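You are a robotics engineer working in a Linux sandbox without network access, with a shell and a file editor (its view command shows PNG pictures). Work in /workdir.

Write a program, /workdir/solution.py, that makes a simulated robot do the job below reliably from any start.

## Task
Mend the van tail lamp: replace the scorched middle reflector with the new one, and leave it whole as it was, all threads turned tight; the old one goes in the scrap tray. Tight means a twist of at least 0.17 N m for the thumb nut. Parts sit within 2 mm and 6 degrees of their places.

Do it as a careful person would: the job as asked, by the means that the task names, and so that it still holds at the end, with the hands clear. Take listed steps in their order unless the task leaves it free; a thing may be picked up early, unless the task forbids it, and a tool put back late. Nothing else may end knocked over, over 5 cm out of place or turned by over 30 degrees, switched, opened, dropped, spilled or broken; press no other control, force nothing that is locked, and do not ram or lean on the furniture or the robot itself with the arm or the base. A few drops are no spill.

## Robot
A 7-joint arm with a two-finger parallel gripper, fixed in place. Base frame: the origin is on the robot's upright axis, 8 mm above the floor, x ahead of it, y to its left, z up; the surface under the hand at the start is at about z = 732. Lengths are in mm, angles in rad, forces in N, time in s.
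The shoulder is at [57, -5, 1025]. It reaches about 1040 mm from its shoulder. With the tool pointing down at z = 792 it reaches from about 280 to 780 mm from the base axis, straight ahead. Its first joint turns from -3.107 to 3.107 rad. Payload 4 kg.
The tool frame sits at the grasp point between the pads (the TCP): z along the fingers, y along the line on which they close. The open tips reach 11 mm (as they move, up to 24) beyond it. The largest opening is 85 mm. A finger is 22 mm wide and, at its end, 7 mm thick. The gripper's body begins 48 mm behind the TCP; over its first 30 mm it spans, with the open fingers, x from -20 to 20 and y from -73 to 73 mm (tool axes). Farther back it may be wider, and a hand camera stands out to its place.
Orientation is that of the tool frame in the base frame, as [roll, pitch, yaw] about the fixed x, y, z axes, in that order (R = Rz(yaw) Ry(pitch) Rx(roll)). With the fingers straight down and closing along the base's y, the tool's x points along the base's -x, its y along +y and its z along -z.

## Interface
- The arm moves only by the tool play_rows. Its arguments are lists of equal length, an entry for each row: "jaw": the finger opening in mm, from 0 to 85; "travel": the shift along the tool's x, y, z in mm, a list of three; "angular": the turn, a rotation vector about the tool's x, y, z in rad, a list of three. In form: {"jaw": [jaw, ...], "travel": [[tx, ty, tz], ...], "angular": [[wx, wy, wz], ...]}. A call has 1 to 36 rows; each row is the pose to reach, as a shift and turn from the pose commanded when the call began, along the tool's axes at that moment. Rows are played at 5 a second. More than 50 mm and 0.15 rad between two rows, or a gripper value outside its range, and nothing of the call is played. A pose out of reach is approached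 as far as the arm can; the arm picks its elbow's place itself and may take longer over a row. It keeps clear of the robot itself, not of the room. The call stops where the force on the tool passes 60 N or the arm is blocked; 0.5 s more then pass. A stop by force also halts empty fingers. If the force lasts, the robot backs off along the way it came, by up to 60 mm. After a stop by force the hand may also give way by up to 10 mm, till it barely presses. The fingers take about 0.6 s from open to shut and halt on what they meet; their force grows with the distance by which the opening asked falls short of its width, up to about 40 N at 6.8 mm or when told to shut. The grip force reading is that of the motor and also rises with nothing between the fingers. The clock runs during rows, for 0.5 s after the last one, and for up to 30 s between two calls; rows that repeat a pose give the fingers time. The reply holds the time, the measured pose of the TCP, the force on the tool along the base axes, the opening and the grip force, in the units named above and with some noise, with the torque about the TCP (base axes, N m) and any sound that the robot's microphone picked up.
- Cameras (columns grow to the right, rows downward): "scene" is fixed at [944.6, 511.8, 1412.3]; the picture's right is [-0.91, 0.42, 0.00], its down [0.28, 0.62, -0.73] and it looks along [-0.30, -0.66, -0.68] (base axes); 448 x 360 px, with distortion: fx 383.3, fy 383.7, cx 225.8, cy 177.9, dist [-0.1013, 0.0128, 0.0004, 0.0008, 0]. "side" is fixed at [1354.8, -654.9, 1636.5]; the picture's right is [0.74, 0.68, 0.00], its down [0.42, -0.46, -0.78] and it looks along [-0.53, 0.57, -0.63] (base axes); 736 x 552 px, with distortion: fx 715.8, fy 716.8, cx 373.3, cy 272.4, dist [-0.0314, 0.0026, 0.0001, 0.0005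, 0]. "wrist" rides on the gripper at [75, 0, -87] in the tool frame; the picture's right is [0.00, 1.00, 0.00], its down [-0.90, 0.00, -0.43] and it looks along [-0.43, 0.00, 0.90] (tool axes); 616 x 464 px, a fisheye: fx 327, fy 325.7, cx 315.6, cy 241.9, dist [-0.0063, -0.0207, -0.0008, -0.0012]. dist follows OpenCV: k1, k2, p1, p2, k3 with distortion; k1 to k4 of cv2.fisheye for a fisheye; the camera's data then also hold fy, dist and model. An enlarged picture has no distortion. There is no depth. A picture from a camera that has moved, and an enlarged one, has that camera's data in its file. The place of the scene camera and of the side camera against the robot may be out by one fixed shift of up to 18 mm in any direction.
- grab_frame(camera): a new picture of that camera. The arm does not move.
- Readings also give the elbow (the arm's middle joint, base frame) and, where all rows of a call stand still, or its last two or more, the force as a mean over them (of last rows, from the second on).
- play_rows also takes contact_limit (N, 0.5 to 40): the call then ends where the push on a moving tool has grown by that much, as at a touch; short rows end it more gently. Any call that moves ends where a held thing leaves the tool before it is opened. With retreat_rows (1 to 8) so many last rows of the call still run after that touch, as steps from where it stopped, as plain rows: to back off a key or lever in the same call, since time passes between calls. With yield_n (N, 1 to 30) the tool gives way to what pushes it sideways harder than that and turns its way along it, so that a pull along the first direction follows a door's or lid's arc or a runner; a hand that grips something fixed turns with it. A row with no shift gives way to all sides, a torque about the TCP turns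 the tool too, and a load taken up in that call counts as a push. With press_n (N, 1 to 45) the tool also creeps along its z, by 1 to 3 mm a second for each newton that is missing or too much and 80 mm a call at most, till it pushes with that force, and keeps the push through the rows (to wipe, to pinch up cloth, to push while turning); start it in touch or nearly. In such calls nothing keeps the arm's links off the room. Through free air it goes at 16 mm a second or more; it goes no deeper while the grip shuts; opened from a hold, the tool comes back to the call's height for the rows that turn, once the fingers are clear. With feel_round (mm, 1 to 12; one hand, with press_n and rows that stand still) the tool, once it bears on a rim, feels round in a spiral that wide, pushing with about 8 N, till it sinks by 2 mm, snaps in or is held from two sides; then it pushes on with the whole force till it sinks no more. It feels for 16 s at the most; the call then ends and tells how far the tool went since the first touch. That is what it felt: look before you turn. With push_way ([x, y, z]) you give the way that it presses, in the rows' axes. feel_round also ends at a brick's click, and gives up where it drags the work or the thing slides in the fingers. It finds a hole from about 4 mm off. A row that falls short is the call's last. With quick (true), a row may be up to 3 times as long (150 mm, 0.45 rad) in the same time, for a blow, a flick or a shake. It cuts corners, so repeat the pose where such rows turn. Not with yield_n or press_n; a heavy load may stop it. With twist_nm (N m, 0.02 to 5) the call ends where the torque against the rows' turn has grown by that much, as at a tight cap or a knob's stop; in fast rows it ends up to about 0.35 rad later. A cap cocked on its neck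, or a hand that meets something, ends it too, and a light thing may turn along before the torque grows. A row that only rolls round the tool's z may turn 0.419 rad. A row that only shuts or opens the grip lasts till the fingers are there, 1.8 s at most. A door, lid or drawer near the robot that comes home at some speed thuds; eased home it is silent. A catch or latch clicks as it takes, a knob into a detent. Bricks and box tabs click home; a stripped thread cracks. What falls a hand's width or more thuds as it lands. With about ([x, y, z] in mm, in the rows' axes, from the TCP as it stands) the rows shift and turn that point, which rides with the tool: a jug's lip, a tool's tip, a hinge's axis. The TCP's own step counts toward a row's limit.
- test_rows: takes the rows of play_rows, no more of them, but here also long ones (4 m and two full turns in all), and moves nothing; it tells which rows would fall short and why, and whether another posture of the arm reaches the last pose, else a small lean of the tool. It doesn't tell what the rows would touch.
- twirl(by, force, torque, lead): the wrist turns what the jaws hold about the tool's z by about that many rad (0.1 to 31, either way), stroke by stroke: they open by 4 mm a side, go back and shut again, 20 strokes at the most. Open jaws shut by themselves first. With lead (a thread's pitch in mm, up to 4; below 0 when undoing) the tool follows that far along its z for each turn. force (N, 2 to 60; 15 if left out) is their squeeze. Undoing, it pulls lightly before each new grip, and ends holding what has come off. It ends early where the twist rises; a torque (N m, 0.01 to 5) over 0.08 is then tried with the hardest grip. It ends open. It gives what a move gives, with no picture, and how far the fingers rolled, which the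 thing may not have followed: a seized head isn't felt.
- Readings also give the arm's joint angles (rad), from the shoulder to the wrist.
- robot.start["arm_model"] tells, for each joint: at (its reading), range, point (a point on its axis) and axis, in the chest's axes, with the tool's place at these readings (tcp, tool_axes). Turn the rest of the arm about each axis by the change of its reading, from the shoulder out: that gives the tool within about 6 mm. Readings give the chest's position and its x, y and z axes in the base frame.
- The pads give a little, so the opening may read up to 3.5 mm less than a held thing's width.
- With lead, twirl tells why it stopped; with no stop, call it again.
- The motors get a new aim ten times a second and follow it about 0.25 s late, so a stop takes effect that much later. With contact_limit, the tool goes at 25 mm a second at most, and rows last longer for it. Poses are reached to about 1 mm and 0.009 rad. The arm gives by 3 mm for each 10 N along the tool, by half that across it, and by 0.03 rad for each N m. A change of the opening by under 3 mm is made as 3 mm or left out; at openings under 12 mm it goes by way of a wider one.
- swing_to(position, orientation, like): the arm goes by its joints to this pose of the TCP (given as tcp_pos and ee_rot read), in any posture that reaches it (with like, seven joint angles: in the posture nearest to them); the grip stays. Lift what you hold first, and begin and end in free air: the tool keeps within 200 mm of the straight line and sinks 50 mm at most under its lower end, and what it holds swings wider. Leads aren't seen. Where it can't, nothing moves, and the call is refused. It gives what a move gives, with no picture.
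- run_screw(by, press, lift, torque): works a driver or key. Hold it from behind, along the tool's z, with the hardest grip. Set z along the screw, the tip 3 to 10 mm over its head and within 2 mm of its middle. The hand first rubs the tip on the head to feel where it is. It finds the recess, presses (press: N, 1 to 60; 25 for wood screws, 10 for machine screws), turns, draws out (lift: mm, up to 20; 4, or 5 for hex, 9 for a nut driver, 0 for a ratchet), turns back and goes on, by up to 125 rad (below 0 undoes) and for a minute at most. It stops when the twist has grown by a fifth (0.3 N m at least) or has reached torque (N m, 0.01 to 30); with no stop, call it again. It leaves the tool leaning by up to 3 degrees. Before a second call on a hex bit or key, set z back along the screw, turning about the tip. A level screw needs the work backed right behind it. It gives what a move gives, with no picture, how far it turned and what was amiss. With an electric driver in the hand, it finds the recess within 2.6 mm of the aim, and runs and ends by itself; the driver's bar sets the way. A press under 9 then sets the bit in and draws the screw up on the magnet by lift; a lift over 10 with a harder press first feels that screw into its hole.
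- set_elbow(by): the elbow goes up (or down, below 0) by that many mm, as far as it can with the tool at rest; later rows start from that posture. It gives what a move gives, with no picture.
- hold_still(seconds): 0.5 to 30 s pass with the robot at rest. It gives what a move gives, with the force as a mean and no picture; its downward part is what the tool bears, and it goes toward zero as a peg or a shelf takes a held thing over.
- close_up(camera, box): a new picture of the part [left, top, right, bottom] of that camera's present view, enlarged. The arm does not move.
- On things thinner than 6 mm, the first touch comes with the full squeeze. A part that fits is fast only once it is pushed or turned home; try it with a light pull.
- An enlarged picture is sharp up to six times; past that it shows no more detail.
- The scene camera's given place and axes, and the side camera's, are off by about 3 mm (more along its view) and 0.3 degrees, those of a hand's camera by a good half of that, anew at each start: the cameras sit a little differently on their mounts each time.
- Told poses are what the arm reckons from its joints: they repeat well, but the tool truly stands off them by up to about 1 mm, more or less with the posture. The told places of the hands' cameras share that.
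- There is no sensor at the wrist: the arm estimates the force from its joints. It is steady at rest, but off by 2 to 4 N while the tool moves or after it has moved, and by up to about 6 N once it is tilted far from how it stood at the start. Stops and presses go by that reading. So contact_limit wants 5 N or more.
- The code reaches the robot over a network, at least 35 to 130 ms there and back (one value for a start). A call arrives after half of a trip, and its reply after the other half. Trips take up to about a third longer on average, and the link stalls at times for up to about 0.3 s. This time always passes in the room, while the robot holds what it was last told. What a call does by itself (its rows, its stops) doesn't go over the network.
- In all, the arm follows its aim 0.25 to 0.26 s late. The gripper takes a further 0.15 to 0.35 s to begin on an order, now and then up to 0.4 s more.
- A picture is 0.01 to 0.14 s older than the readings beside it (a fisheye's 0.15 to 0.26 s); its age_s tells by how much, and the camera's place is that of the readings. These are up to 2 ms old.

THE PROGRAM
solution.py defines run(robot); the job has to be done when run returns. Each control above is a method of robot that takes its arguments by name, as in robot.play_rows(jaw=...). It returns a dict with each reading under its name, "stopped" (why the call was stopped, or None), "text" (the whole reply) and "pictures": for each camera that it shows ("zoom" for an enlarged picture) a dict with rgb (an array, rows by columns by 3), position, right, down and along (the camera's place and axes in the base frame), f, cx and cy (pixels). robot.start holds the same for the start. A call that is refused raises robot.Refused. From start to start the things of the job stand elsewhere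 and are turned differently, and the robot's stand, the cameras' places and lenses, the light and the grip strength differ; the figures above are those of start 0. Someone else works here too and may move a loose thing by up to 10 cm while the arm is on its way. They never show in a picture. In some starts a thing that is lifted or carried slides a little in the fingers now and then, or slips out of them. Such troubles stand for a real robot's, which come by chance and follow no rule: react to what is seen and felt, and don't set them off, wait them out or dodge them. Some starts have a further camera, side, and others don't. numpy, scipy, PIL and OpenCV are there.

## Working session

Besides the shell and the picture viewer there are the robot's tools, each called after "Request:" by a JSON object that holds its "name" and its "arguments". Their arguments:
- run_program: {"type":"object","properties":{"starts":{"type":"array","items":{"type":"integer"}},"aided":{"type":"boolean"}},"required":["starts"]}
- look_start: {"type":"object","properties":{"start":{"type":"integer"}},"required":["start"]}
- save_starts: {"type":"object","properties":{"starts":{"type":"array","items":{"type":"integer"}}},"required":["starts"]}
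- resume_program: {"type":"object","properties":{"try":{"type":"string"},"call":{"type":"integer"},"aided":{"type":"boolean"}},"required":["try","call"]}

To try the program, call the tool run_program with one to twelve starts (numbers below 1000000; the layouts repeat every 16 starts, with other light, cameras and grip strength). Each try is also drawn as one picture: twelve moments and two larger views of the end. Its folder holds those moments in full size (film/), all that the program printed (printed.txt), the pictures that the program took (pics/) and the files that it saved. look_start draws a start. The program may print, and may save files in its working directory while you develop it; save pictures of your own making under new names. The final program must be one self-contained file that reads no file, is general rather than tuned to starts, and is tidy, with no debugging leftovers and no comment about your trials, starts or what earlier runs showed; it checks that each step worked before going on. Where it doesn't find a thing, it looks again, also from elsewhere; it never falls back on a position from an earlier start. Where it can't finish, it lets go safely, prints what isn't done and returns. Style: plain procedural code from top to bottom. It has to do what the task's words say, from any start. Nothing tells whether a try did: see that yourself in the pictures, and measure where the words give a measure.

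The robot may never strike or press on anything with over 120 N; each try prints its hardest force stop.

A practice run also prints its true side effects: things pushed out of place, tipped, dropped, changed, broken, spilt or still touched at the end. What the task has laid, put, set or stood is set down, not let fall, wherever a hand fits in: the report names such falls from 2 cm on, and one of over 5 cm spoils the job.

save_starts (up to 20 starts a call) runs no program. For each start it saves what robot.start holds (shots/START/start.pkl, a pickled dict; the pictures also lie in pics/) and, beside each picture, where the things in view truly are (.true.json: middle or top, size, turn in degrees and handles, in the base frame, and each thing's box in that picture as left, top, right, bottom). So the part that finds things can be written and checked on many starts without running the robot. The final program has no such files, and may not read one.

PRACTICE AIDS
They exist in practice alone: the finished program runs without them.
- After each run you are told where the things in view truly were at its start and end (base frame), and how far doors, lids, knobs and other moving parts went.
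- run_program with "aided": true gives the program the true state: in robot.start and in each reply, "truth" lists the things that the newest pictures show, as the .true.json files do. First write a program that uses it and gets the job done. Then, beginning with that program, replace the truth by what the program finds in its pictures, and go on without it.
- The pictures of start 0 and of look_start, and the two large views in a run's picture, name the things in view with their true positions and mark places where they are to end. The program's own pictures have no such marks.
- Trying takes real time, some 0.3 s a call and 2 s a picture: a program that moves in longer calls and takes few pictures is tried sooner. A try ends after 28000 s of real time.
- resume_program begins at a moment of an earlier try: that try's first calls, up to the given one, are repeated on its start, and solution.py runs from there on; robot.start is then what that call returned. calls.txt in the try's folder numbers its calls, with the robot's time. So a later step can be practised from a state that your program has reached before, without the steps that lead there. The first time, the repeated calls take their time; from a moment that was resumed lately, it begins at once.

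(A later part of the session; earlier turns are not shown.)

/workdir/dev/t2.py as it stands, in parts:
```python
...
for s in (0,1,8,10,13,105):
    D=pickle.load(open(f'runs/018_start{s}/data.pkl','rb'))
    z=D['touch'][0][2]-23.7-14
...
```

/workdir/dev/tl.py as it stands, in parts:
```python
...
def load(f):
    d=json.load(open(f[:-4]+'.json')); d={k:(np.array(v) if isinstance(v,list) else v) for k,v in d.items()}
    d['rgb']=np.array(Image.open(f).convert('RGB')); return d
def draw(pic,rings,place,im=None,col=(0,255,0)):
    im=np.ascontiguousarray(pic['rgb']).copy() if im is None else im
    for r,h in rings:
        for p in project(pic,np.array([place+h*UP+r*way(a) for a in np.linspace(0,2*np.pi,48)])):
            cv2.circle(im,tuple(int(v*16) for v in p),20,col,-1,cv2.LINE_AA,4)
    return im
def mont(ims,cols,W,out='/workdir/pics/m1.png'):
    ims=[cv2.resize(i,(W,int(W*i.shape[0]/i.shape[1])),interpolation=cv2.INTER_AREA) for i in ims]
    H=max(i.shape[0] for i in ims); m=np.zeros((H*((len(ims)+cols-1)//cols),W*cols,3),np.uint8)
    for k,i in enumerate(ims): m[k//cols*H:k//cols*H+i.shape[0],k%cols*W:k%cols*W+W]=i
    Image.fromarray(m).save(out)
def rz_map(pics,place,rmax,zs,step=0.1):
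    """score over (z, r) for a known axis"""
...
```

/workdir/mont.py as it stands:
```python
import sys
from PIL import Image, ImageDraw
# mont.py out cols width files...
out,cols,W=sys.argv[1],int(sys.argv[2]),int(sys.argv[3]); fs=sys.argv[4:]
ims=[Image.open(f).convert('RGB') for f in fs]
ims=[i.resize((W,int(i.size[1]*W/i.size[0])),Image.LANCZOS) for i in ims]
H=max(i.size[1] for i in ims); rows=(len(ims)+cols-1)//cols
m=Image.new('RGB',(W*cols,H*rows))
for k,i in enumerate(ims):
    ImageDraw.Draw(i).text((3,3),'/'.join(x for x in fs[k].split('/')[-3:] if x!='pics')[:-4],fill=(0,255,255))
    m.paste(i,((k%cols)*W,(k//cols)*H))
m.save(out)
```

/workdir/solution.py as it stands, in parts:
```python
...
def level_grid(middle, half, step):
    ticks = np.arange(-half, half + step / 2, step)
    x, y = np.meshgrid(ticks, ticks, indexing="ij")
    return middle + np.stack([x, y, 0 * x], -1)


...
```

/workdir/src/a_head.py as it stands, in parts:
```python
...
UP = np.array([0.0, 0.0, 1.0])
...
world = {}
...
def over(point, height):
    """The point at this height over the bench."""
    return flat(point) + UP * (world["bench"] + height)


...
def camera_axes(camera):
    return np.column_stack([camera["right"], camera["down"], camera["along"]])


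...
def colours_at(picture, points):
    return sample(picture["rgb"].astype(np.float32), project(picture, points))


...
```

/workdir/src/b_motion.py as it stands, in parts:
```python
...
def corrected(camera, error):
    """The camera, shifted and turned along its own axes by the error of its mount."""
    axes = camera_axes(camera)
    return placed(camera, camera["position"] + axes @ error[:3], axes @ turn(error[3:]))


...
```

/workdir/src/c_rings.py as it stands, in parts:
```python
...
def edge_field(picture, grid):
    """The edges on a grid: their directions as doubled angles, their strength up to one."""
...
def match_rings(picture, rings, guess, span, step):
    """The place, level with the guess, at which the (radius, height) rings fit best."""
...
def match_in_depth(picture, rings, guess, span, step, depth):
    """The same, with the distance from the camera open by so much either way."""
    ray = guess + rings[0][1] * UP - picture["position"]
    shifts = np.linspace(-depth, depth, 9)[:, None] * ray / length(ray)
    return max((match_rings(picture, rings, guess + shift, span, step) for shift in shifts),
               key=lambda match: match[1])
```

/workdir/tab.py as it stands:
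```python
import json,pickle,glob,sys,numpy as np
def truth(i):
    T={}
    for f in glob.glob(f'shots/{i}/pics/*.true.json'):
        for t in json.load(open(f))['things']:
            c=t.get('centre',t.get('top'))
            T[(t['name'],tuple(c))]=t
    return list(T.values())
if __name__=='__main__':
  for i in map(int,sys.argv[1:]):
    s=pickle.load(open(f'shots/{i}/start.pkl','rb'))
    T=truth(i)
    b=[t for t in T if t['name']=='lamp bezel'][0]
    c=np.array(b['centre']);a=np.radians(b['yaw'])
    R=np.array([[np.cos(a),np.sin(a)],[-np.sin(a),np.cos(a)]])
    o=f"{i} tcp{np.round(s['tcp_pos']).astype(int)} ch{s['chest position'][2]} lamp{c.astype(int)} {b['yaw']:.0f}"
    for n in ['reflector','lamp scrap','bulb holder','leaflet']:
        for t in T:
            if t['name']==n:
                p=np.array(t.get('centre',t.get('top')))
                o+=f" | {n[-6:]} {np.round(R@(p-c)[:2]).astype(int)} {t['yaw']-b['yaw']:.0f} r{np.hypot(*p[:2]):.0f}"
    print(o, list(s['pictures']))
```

```bash
cd /workdir && cat > dev/t3.py <<'EOF'
exec(open('/workdir/dev/tl.py').read())
T=748.5
NUT=[(11.5,14),(3.7,14),(3.3,13.5),(2.02,13),(11.9,13.5)]
pic=load('runs/004_start14/pics/030_zoom.png')
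g=np.array([672,-14,T+44.]);p,sc=match_in_depth(pic,NUT,g,6,0.3,12);p,sc=match_in_depth(pic,NUT,p,1,0.1,2.4)
e=np.r_[(g-p)@camera_axes(pic),0,0,0];print(p,sc,e)
ims=[]
for name,f,g,R,rmax,zs in [
 ('hood','006/138',[570,-50,T],[(10,27),(12.15,0)],15,(-3,31)),
 ('hood','006/125',[671,-136,T+33],[(10,27)],15,(-3,31)),
 ('lens','006/123',None,[(26.5,2),(23.2,24)],29,(-3,36)),
 ('lens','006/111',[671,-136,T+32],[(26.5,2),(23.2,24)],29,(-3,36)),
 ('bulb','006/141',[671,-136,T+25.5],[(6.5,31),(20,16.5)],11,(0,34)),
 ('bulb','010/180',[729,-362,T+7],[(6.5,31)],11,(0,34)),
 ('old','010/183',[671,-136,T+22],[(6.7,12.5),(20,20)],22,(0,24)),
 ('socket','010/204',[671,-136,T],[(6.7,34.5),(15,32)],18,(20,40)),
 ('new','010/210',[544,-253,T],[(20,20),(7.3,11)],22,(-2,24)),
 ('new','010/225',[671,-136,T+22],[(20,20),(7.3,11)],22,(-2,24)),
 ]:
    pic=corrected(load(f'runs/{f[:3]}_start14/pics/{f[4:]}_zoom.png'),e)
    if g is None:
        g=pic['position']+pic['along']*(T+15-pic['position'][2])/pic['along'][2]-15*UP; sp=10
    else: sp=1.5
    g=np.array(g,float)
    p,sc=match_rings(pic,R,g,sp,0.25)
    print(name,p-g,round(sc,2),rz_map([pic],p,rmax,np.arange(*zs,0.4),0.15))
    ims.append(draw(pic,R,p))
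mont(ims,4,480)
EOF
python3 dev/t3.py | sed 's/np.float64//g'
```

```text
[672.22 -15.91 793.04] 0.46540684 [ 1.91 -0.42  0.39  0.    0.    0.  ]
hood [ 0.47 -0.59  0.  ] 0.33 [((12.0), 23.0, 0.81), ((9.75), 26.2, 0.7), ((11.85), 1.0, 0.35), ((2.25), -3.0, 0.27), ((13.5), 6.2, 0.27), ((14.25), 8.2, 0.26)]
hood [-0.    0.17  0.  ] 0.42 [((12.0), 23.4, 0.58), ((9.9), 27.0, 0.49), ((11.55), 1.0, 0.29), ((10.2), -2.6, 0.28), ((2.25), 1.4, 0.27), ((12.3), 3.0, 0.27), ((14.55), 19.0, 0.27), ((12.0), 10.2, 0.26), ((13.35), 21.0, 0.26)]
lens [-1.06  6.99  0.  ] 0.17 [((21.45), 1.0, 0.29), ((18.45), 7.0, 0.29), ((23.25), 3.4, 0.28)]
lens [-0.48 -1.36  0.  ] 0.3 [((19.65), 22.6, 0.39), ((11.7), 22.2, 0.38), ((21.9), 20.2, 0.37), ((21.6), 27.4, 0.37), ((26.55), 2.2, 0.36), ((21.75), 5.4, 0.36), ((22.5), 7.8, 0.36), ((10.35), 25.4, 0.36), ((15.3), 29.8, 0.36), ((23.4), 2.2, 0.35), ((22.5), 3.8, 0.33), ((22.8), 17.4, 0.33)]
bulb [0.02 1.03 0.  ] 0.35 [((4.2), 12.0, 0.69), ((6.3), 30.8, 0.64), ((8.1), 15.6, 0.51), ((4.95), 11.6, 0.49), ((8.1), 27.2, 0.43), ((6.75), 11.2, 0.39), ((5.7), 8.4, 0.36), ((2.25), 12.4, 0.35), ((1.05), 20.4, 0.35), ((1.8), 15.2, 0.32), ((7.05), 26.0, 0.32), ((7.2), 29.2, 0.32)]
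bulb [ 0.2  -0.97  0.  ] 0.6 [((6.3), 30.4, 0.63), ((4.65), 13.2, 0.59), ((8.25), 27.2, 0.54), ((4.2), 14.8, 0.48), ((8.1), 17.6, 0.48), ((5.1), 15.2, 0.44), ((9.15), 22.4, 0.38), ((3.15), 18.4, 0.33), ((6.0), 8.8, 0.32), ((9.75), 21.2, 0.3), ((3.6), 20.0, 0.29), ((1.5), 23.6, 0.29)]
old [ 0.19 -0.81  0.  ] 0.37 [((4.5), 12.8, 0.67), ((6.9), 12.8, 0.63), ((4.95), 14.0, 0.58), ((6.3), 14.0, 0.58), ((5.7), 12.4, 0.52), ((18.15), 20.8, 0.49), ((5.25), 11.2, 0.47), ((18.9), 19.6, 0.47), ((18.6), 21.6, 0.47), ((6.3), 11.2, 0.45), ((12.3), 14.0, 0.45), ((3.3), 10.0, 0.44)]
socket [-0.07 -0.79  0.  ] 0.36 [((13.95), 33.2, 0.82), ((6.9), 34.8, 0.79), ((4.5), 34.8, 0.78), ((6.3), 36.0, 0.57), ((4.95), 36.0, 0.55), ((6.75), 23.6, 0.5), ((5.7), 34.4, 0.5), ((5.25), 33.2, 0.43), ((3.75), 33.2, 0.42), ((6.15), 33.2, 0.4), ((5.7), 32.0, 0.39), ((5.55), 37.6, 0.39)]
new [-0.46 -1.25  0.  ] 0.42 [((7.2), 10.8, 0.77), ((18.6), 19.6, 0.64), ((18.0), 19.6, 0.61), ((19.35), 18.4, 0.59), ((12.6), 12.0, 0.49), ((15.45), 16.4, 0.47), ((12.6), 10.4, 0.45), ((19.35), 9.6, 0.44), ((17.4), 20.8, 0.43), ((13.5), 8.4, 0.41), ((16.05), 12.8, 0.37), ((14.4), 13.6, 0.37)]
new [1.23 0.03 0.  ] 0.3 [((6.45), 10.8, 0.48), ((6.0), 9.2, 0.43), ((5.25), 11.6, 0.43), ((18.45), 19.2, 0.38), ((17.1), 21.6, 0.38), ((16.5), 22.8, 0.38), ((17.55), 20.8, 0.37), ((5.1), 6.4, 0.36), ((2.55), 7.6, 0.36), ((14.85), 15.6, 0.36), ((21.15), 16.0, 0.36), ((4.35), 8.4, 0.35)]
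```

View /workdir/pics/m1.png

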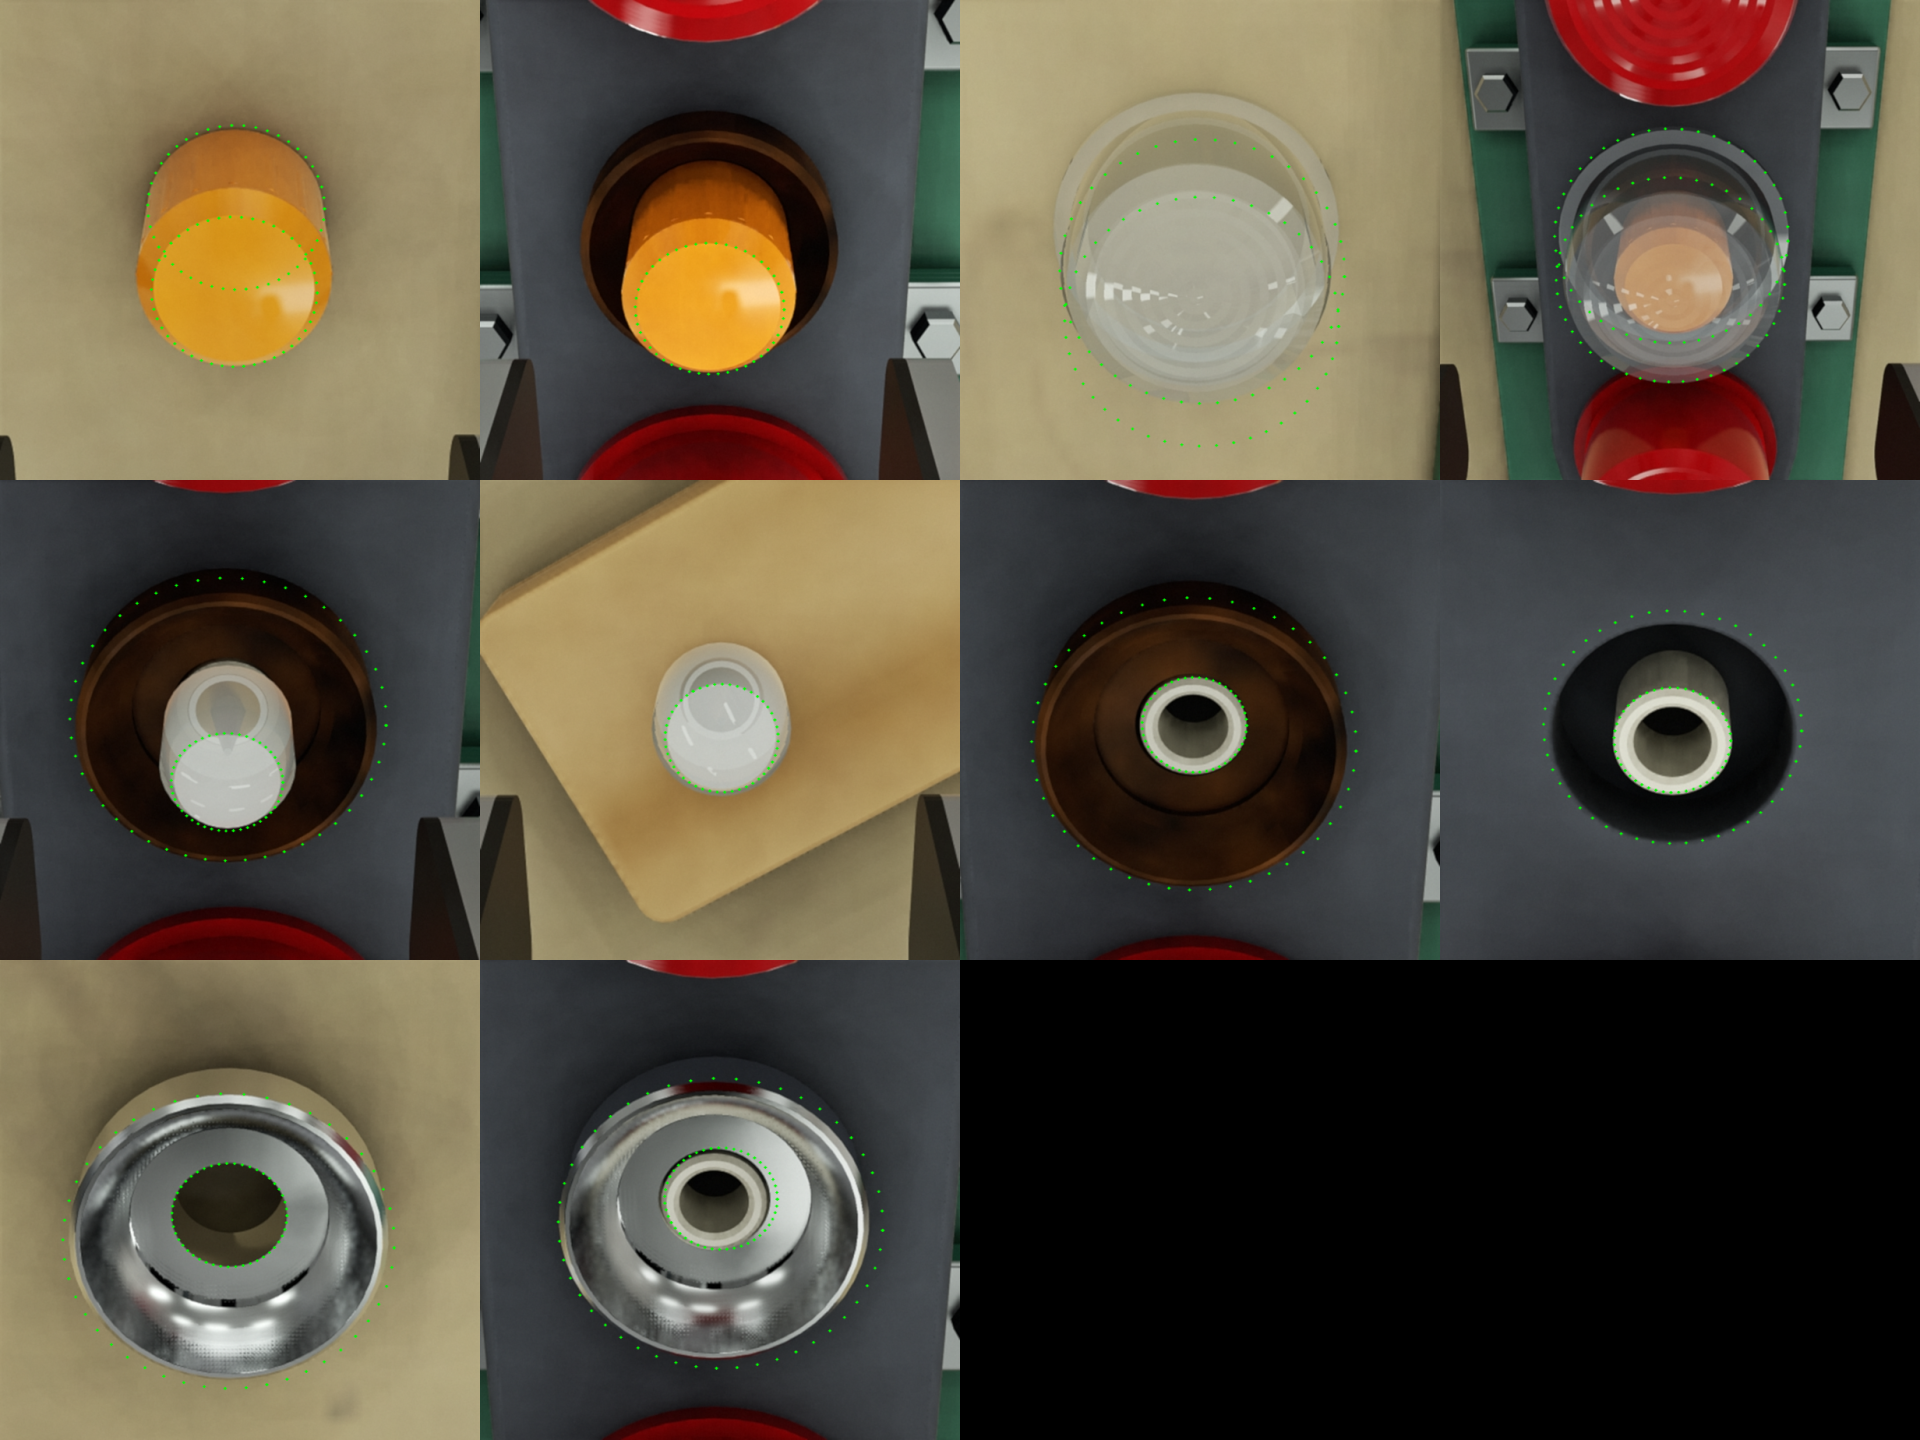

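```bash
cd /workdir && grep -n "lens" runs/006_start14/solution.py | tail -5; cat > dev/t3.py <<'EOF'
exec(open('/workdir/dev/tl.py').read())
T=748.5
e=np.r_[1.91,-0.42,0.39,0,0,0]
pic=corrected(load('runs/006_start14/pics/123_zoom.png'),e)
g=pic['position']+pic['along']*(T+15-pic['position'][2])/pic['along'][2]-15*UP
print(g)
for r in np.arange(17,27.1,0.5):
    p,sc=match_rings(pic,[(r,0)],g,22,0.25); print(r,p-g,round(sc,2))
G=level_grid(g+15*UP,38,0.25)
EDGE_NOISE=0.004
f=edge_field(pic,G)
mont([cv2.cvtColor((abs(f)*255).astype(np.uint8),cv2.COLOR_GRAY2RGB),cv2.resize(np.clip((pic['rgb'].astype(float)-pic['rgb'].mean((0,1)))*4+128,0,255).astype(np.uint8),None,fx=1,fy=1)],2,600)
EOF
python3 dev/t3.py | sed 's/np.float64//g'
```

```text
114:        move(jaw=40); move([580,30+50*i,T+120]); tru('nut','lens')
121:    tru('bezel','lens')
126:    move(S['p']+[0,0,50],step=4,contact_limit=15); tru('lens','hood')
[ 572.01 -147.52  748.5 ]
17.0 [-4.    5.76  0.  ] 0.25
17.5 [-2.76  6.04  0.  ] 0.3
18.0 [-3.03  5.3   0.  ] 0.31
18.5 [-2.49  4.97  0.  ] 0.29
19.0 [-2.25  4.39  0.  ] 0.39
19.5 [-2.06  4.04  0.  ] 0.38
20.0 [-2.04 15.67  0.  ] 0.4
20.5 [-2.46  2.59  0.  ] 0.44
21.0 [-2.48  2.93  0.  ] 0.31
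21.5 [-1.71  6.95  0.  ] 0.33
22.0 [-2.26  6.72  0.  ] 0.36
22.5 [-2.31  6.05  0.  ] 0.39
23.0 [-1.98 15.15  0.  ] 0.36
23.5 [-2.04 14.59  0.  ] 0.34
24.0 [-2.03 11.45  0.  ] 0.33
24.5 [-2.29  3.92  0.  ] 0.5
25.0 [-2.02 10.41  0.  ] 0.33
25.5 [-1.02 10.21  0.  ] 0.33
26.0 [-2.03 15.28  0.  ] 0.36
26.5 [-2.05 14.81  0.  ] 0.46
27.0 [-2.51 14.26  0.  ] 0.35
```

View /workdir/pics/m1.png

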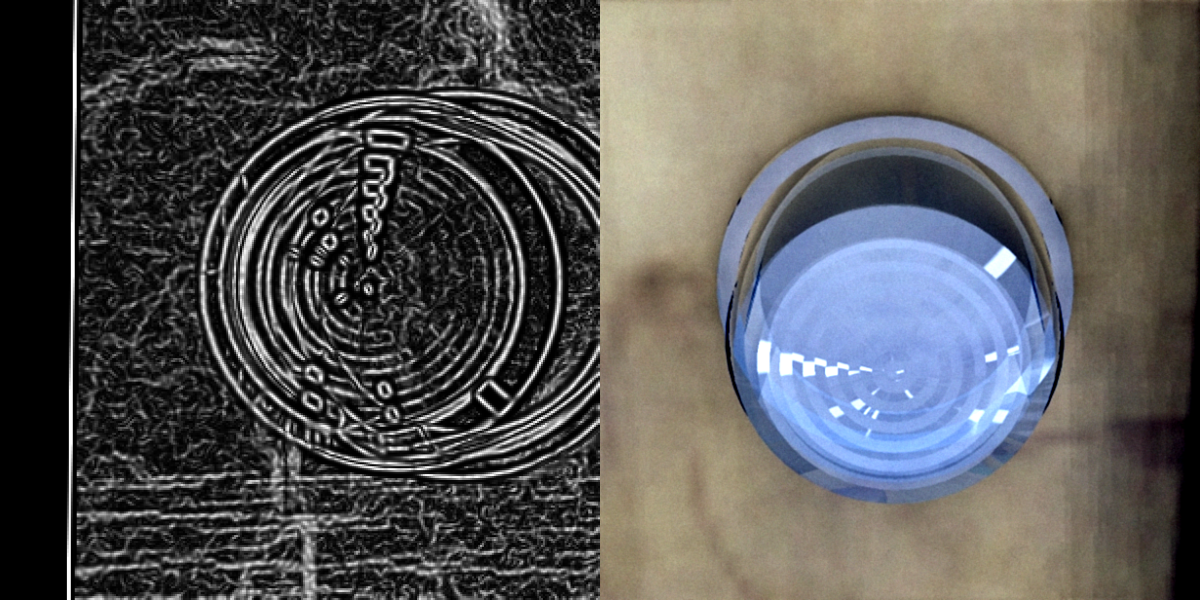

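```bash
cd /workdir && cat > dev/t3.py <<'EOF'
exec(open('/workdir/dev/tl.py').read())
T=748.5
EDGE_NOISE=0.005
e=np.r_[1.91,-0.42,0.39,0,0,0]
pic=corrected(load('runs/006_start14/pics/123_zoom.png'),e)
print(rz_map([pic],np.array([569.85,-131,T]),29,np.arange(-3,37,0.4),0.15))
pic=corrected(load('runs/006_start14/pics/111_zoom.png'),e)
print(rz_map([pic],np.array([671,-136.8,T+32]),29,np.arange(-3,37,0.4),0.15))
EOF
python3 dev/t3.py | sed 's/np.float64//g'; python3 tab.py 0 1 2 3 4 5 6 7 8 9 10 11 12 13 14 15 | sed -e 's/tcp[^l]*lamp/lamp/' -e "s/\['scene.*//"; python3 mont.py pics/m2.png 2 616 $(ls runs/006_start14/pics/*wrist.png | sed -n '3,8p')
```

```text
[((25.8), 4.2, 0.54), ((21.0), 29.8, 0.48), ((19.8), 2.2, 0.45), ((22.8), 4.6, 0.45), ((17.4), 32.2, 0.43), ((19.8), 25.8, 0.42), ((16.65), 29.8, 0.38), ((26.4), 3.0, 0.35), ((21.9), 6.2, 0.35), ((20.55), 0.6, 0.34), ((16.65), 33.8, 0.34), ((21.45), -1.4, 0.33)]
[((25.95), 3.0, 0.76), ((22.8), 3.0, 0.63), ((12.0), 23.4, 0.61), ((21.0), 28.6, 0.59), ((19.95), 24.2, 0.58), ((17.55), 31.0, 0.55), ((9.75), 26.6, 0.51), ((16.65), 28.6, 0.5), ((20.85), -0.2, 0.47), ((21.45), 6.2, 0.4), ((19.95), 1.4, 0.38), ((22.2), 4.6, 0.37)]
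0 lamp[714  32 771] 93 | lector [  70 -184] -32 r901 |  scrap [-270   47] 0 r722 | holder [250  62] 0 r697 | eaflet [-24 304] 7 r412 
1 lamp[706 -36 774] 88 | lector [180 -33] 90 r759 |  scrap [-270   51] 0 r714 | eaflet [  3 303] -12 r404 
2 lamp[724 -27 773] 96 | lector [238 -59] 73 r788 |  scrap [-269   50] 0 r763 | holder [251  60] 0 r674 
3 lamp[708 -65 778] 85 | lector [239 -26] -257 r774 |  scrap [-269   51] 0 r714 | holder [250  58] 0 r698 | eaflet [102 265] 16 r457 
4 lamp[742 -39 784] 84 | lector [  30 -131] 1 r875 |  scrap [-269   47] 0 r732 | holder [250  61] 0 r739 | eaflet [-27 314] -5 r428 
5 lamp[730  60 787] 95 | lector [  91 -138] -230 r875 |  scrap [-271   50] 0 r736 | eaflet [ -9 291] 0 r442 
6 lamp[711 104 776] 95 | lector [226 -31] -206 r795 |  scrap [-270   48] 0 r707 | eaflet [-27 310] 10 r408 
7 lamp[ 708 -155  788] 85 | lector [ 240 -151] -168 r882 |  scrap [-270   52] 0 r759 | eaflet [104 363] -2 r356 
8 lamp[714 -11 788] 91 | lector [  28 -169] -23 r882 |  scrap [-270   51] 0 r725 | holder [250  59] 0 r693 | eaflet [  1 320] -14 r394 
9 lamp[698 -79 770] 86 | lector [ -14 -100] -14 r803 |  scrap [-270   50] 0 r717 | eaflet [ 15 243] 6 r459 
10 lamp[747 -59 782] 90 | lector [ 127 -106] 32 r856 |  scrap [-270   52] 0 r769 | eaflet [ 90 236] 8 r512 
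11 lamp[ 429 -499  788] -129 | lector [ 93 -92] 123 r594 |  scrap [-270   52] 0 r716 
12 lamp[751 101 781] 95 | lector [205 -67] 20 r858 |  scrap [-270   51] 0 r744 | eaflet [-110  344] -7 r420 
13 lamp[741 -57 788] 92 | lector [  55 -148] -195 r887 |  scrap [-270   49] 0 r774 | eaflet [ 16 251] 10 r493 
14 lamp[ 671 -136  788] -91 | lector [ 119 -125] 82 r600 |  scrap [-270   48] 0 r736 
15 lamp[ 353 -561  772] -138 | lector [ 208 -208] 277 r549 |  scrap [-271   47] 0 r718 
```

View /workdir/pics/m2.png

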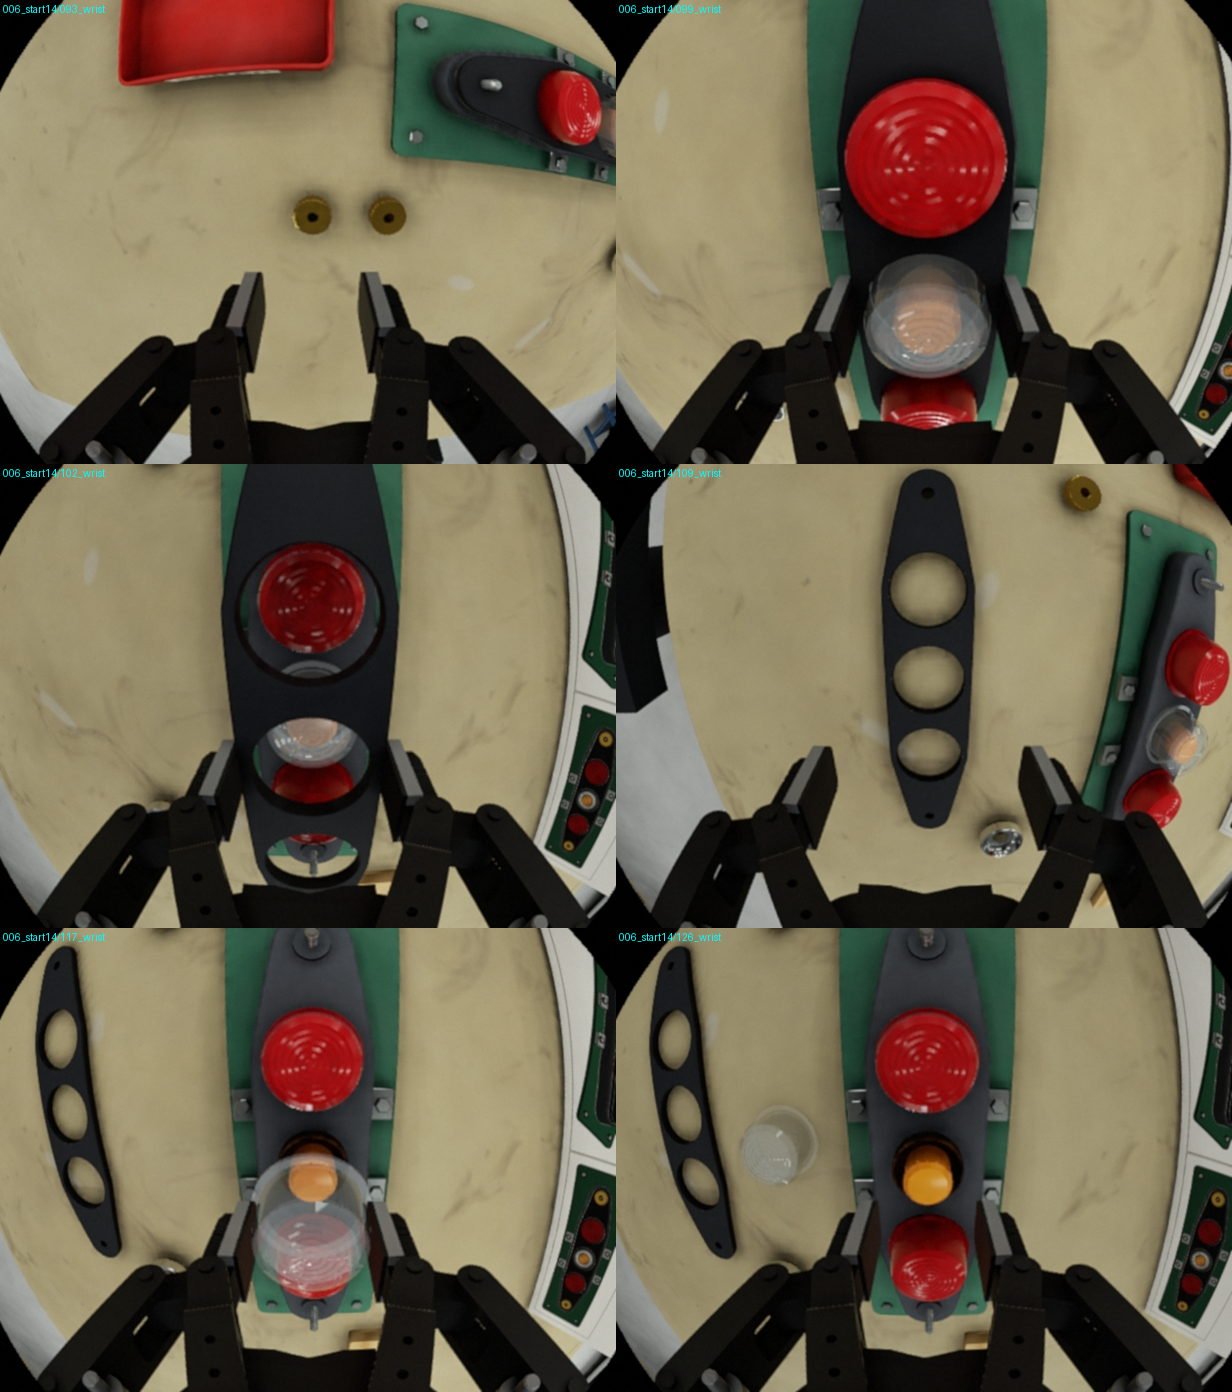

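```bash
cd /workdir && cat > dev/t4.py <<'EOF'
exec(open('/workdir/dev/tl.py').read())
def tints(picture, points):
    logs=np.log(colours_at(picture,points)+4)
    around=np.log(colours_at(picture,level_grid(world['lamp'],260,10)).reshape(-1,3)+4)
    warm=(around[:,1]-around[:,2]>0.15)&(abs(around[:,0]-around[:,1]-0.1)<0.25)&(around[:,1]>3.9)
    logs-=np.median(around[warm],0)
    return logs[...,1],logs[...,0]-logs[...,1],logs[...,2]-logs[...,1]
ims=[]
for s in (0,1,8,10,13,105):
    D=pickle.load(open(f'runs/018_start{s}/data.pkl','rb'))
    n=[d[0] for d in D['nut']]; world['bench']=n[0][2]-51; world['lamp']=over((n[0]+n[3])/2,0)
    G=level_grid(world['lamp'],560,4)
    free=0; best=np.zeros(G.shape,np.float32); bd=np.full(G.shape[:2],1e9)
    for pic in D['wide']:
        L,a,b=tints(pic,G)
        d=np.maximum(np.maximum(abs(a)/0.07,abs(b)/0.13),abs(L+0.1)/0.45)
        free=free|(d<1)
        m=d<bd; bd[m]=d[m]; best[m]=np.stack([a*500+128,L*100+128,b*300+128],-1)[m]
    ims+=[np.clip(best,0,255).astype(np.uint8),np.repeat(free[...,None]*255,3,2).astype(np.uint8)]
mont(ims,4,420)
EOF
python3 dev/t4.py
```

```text
(no output)
```

View /workdir/pics/m1.png

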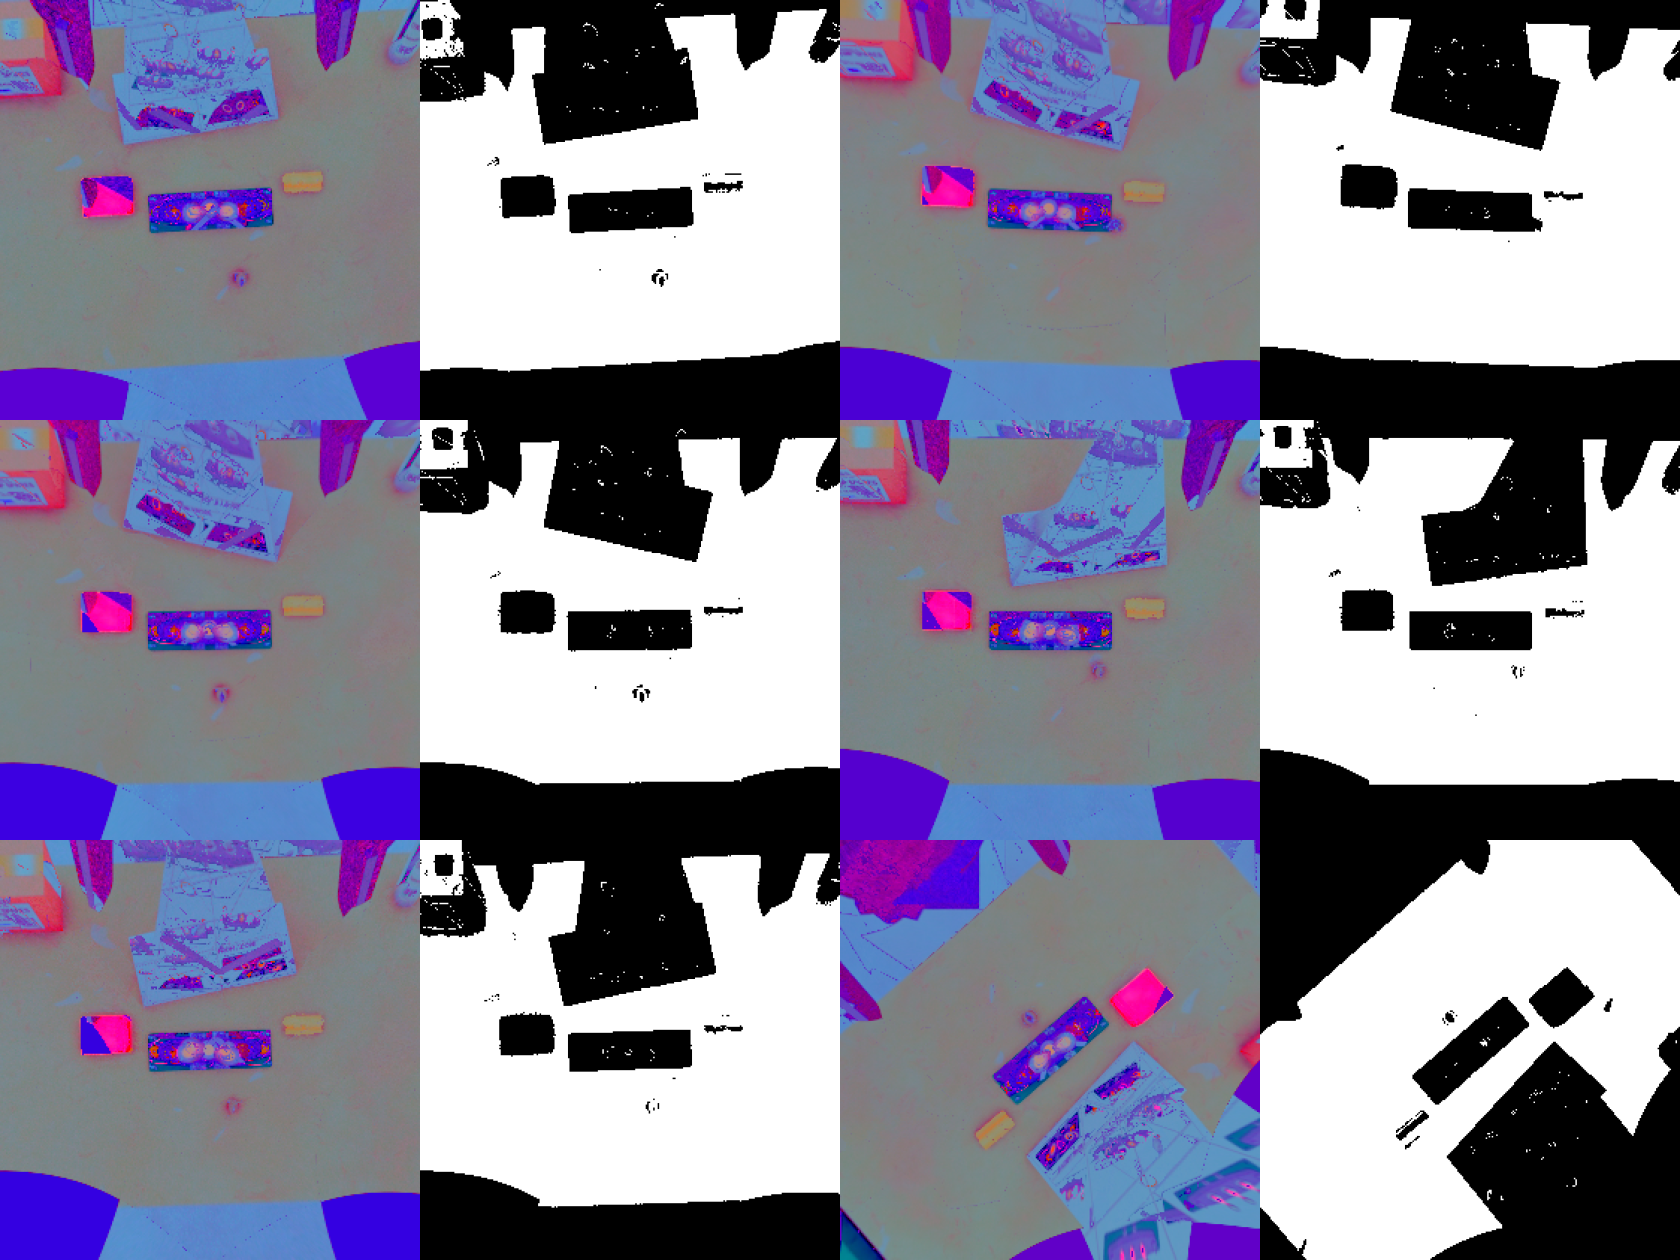

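```bash
cd /workdir && grep -n "pop\|snap\|about\|piv" runs/010_start14/solution.py runs/013_start14/solution.py runs/014_start14/solution.py | head -20; sed -n '/^def run/,$p' runs/010_start14/solution.py | head -40; grep -h "twist\|torque" runs/015_start14/log.txt | cut -c1-260 | tail -8
```

```text
runs/013_start14/solution.py:89:def txt(r): log('   TEXT',[l for l in r['text'].split('\n') if l.split(':')[0] not in ('time_s','tcp_pos','ee_rot','force','moment','grip_width','grasp_force','joint angles','elbow','chest position','chest axes','mean force',"joints allow a turn about the tool's z of")], [k for k in r if 'sound' in k or 'hear' in k])
runs/014_start14/solution.py:89:def txt(r): log('   TEXT',[l for l in r['text'].split('\n') if l.split(':')[0] not in ('time_s','tcp_pos','ee_rot','force','moment','grip_width','grasp_force','joint angles','elbow','chest position','chest axes','mean force',"joints allow a turn about the tool's z of")], [k for k in r if 'sound' in k or 'hear' in k])
def run(robot):
    init(robot)
    T=748.5; c=np.array([671,-136,0.]); H=np.array([728,-387,0.])
    hb=bearing(H)+np.pi
    move(H+[-40,20,T+80],down(hb,-0.2),jaw=85); z=zoom(H+[0,0,T+16],55)
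    g=z['rgb'].astype(float).sum(2); n,lab,st,ce=cv2.connectedComponentsWithStats((g<0.55*np.median(g)).astype(np.uint8))
    holes=[]
    for s,q in zip(st,ce):
        d=z['along']+z['right']*(q[0]-z['cx'])/z['f']+z['down']*(q[1]-z['cy'])/z['f']; P=z['position']+d*(T+16-z['position'][2])/d[2]
        if 500<s[4]<6000 and s[2]<70 and np.linalg.norm((P-H)[:2])<35: holes.append(P); log(P,s)
    hole=min(holes,key=lambda p:np.hypot(*p[:2]))*[1,1,0]
    R=down(bearing(c)+np.pi,-0.2); off=-R[:,2]*(tip(17)-5)
    move(c+[0,0,T+100],R,jaw=30)
    move(c+off+[0,0,T+75]); move(c+off+[0,0,T+50],step=10); move(jaw=0); zoom(c+[0,0,T+45],25)
    z0=S['r']['tcp_pos'][2]
    for k in range(15):
        r=move(S['p']+[0,0,2],step=1,hold=2)
        if r['tcp_pos'][2]>z0+8: break
        if r['force'][2]<-42: return
    tru('bulb')
    move(S['p']+[0,0,30],step=3);tru('bulb');zoom(S['p']-off-[0,0,8],25)
    move(hole+off+[0,0,T+100],down(hb,-0.2)); move(hole+off+[0,0,T+46]); zoom(S['p']-off-[0,0,12],25)
    move(hole+off+[0,0,T+20],step=2,contact_limit=6);tru('bulb')
    move(jaw=35); move(S['p']+[0,0,50],step=10); tru('bulb'); zoom(hole+[0,0,T+25],25)
    move(S['p']+[0,0,30])
    move(c+[0,0,T+110],down(np.radians(-90.6)),jaw=55); zoom(c+[0,0,T+35],30)
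    move(c+[0,0,T+33.5+tip(40)],step=10); move(jaw=0); zoom(c+[0,0,T+35],30)
    for k in range(5):
        r=move(S['p']+[0,0,2],step=1,hold=2)
    move(c+[0,0,T+120],step=10); tru('reflector')
    move([724,125,T+120],down(np.pi)); move([724,125,T+48]);move([724,125,T+25],step=2,contact_limit=6)
    move(jaw=55); move([724,125,T+110]); tru('reflector'); zoom([724,133,T+10],80)
    move(c+[0,0,T+100],down(np.radians(-90.6)),jaw=55); zoom(c+[0,0,T+30],25)
    move(c+[0,0,T+60]); zoom(c+[0,0,T+30],25)
    N=np.array([544,-253,0.])
    move(c+[0,0,T+110]);move(N+[0,0,T+110]);move(N+[0,0,T+80]); zoom(N+[0,0,T+10],30)
    move(N+[0,50,T+55],down(np.radians(-90.6),0.5)); zoom(N+[0,0,T+10],30)
    move(N+[0,0,T+80],down(np.radians(-90.6)))
    move(N+[0,0,T+11.5+tip(40)],step=10); move(jaw=0); zoom(N+[0,0,T+13],30)
    move(N+[0,0,T+120]);move(c+[0,0,T+120]);move(c+[0,0,T+72]);move(c+[0,0,T+48],step=2,contact_limit=8); tru('reflector')
```

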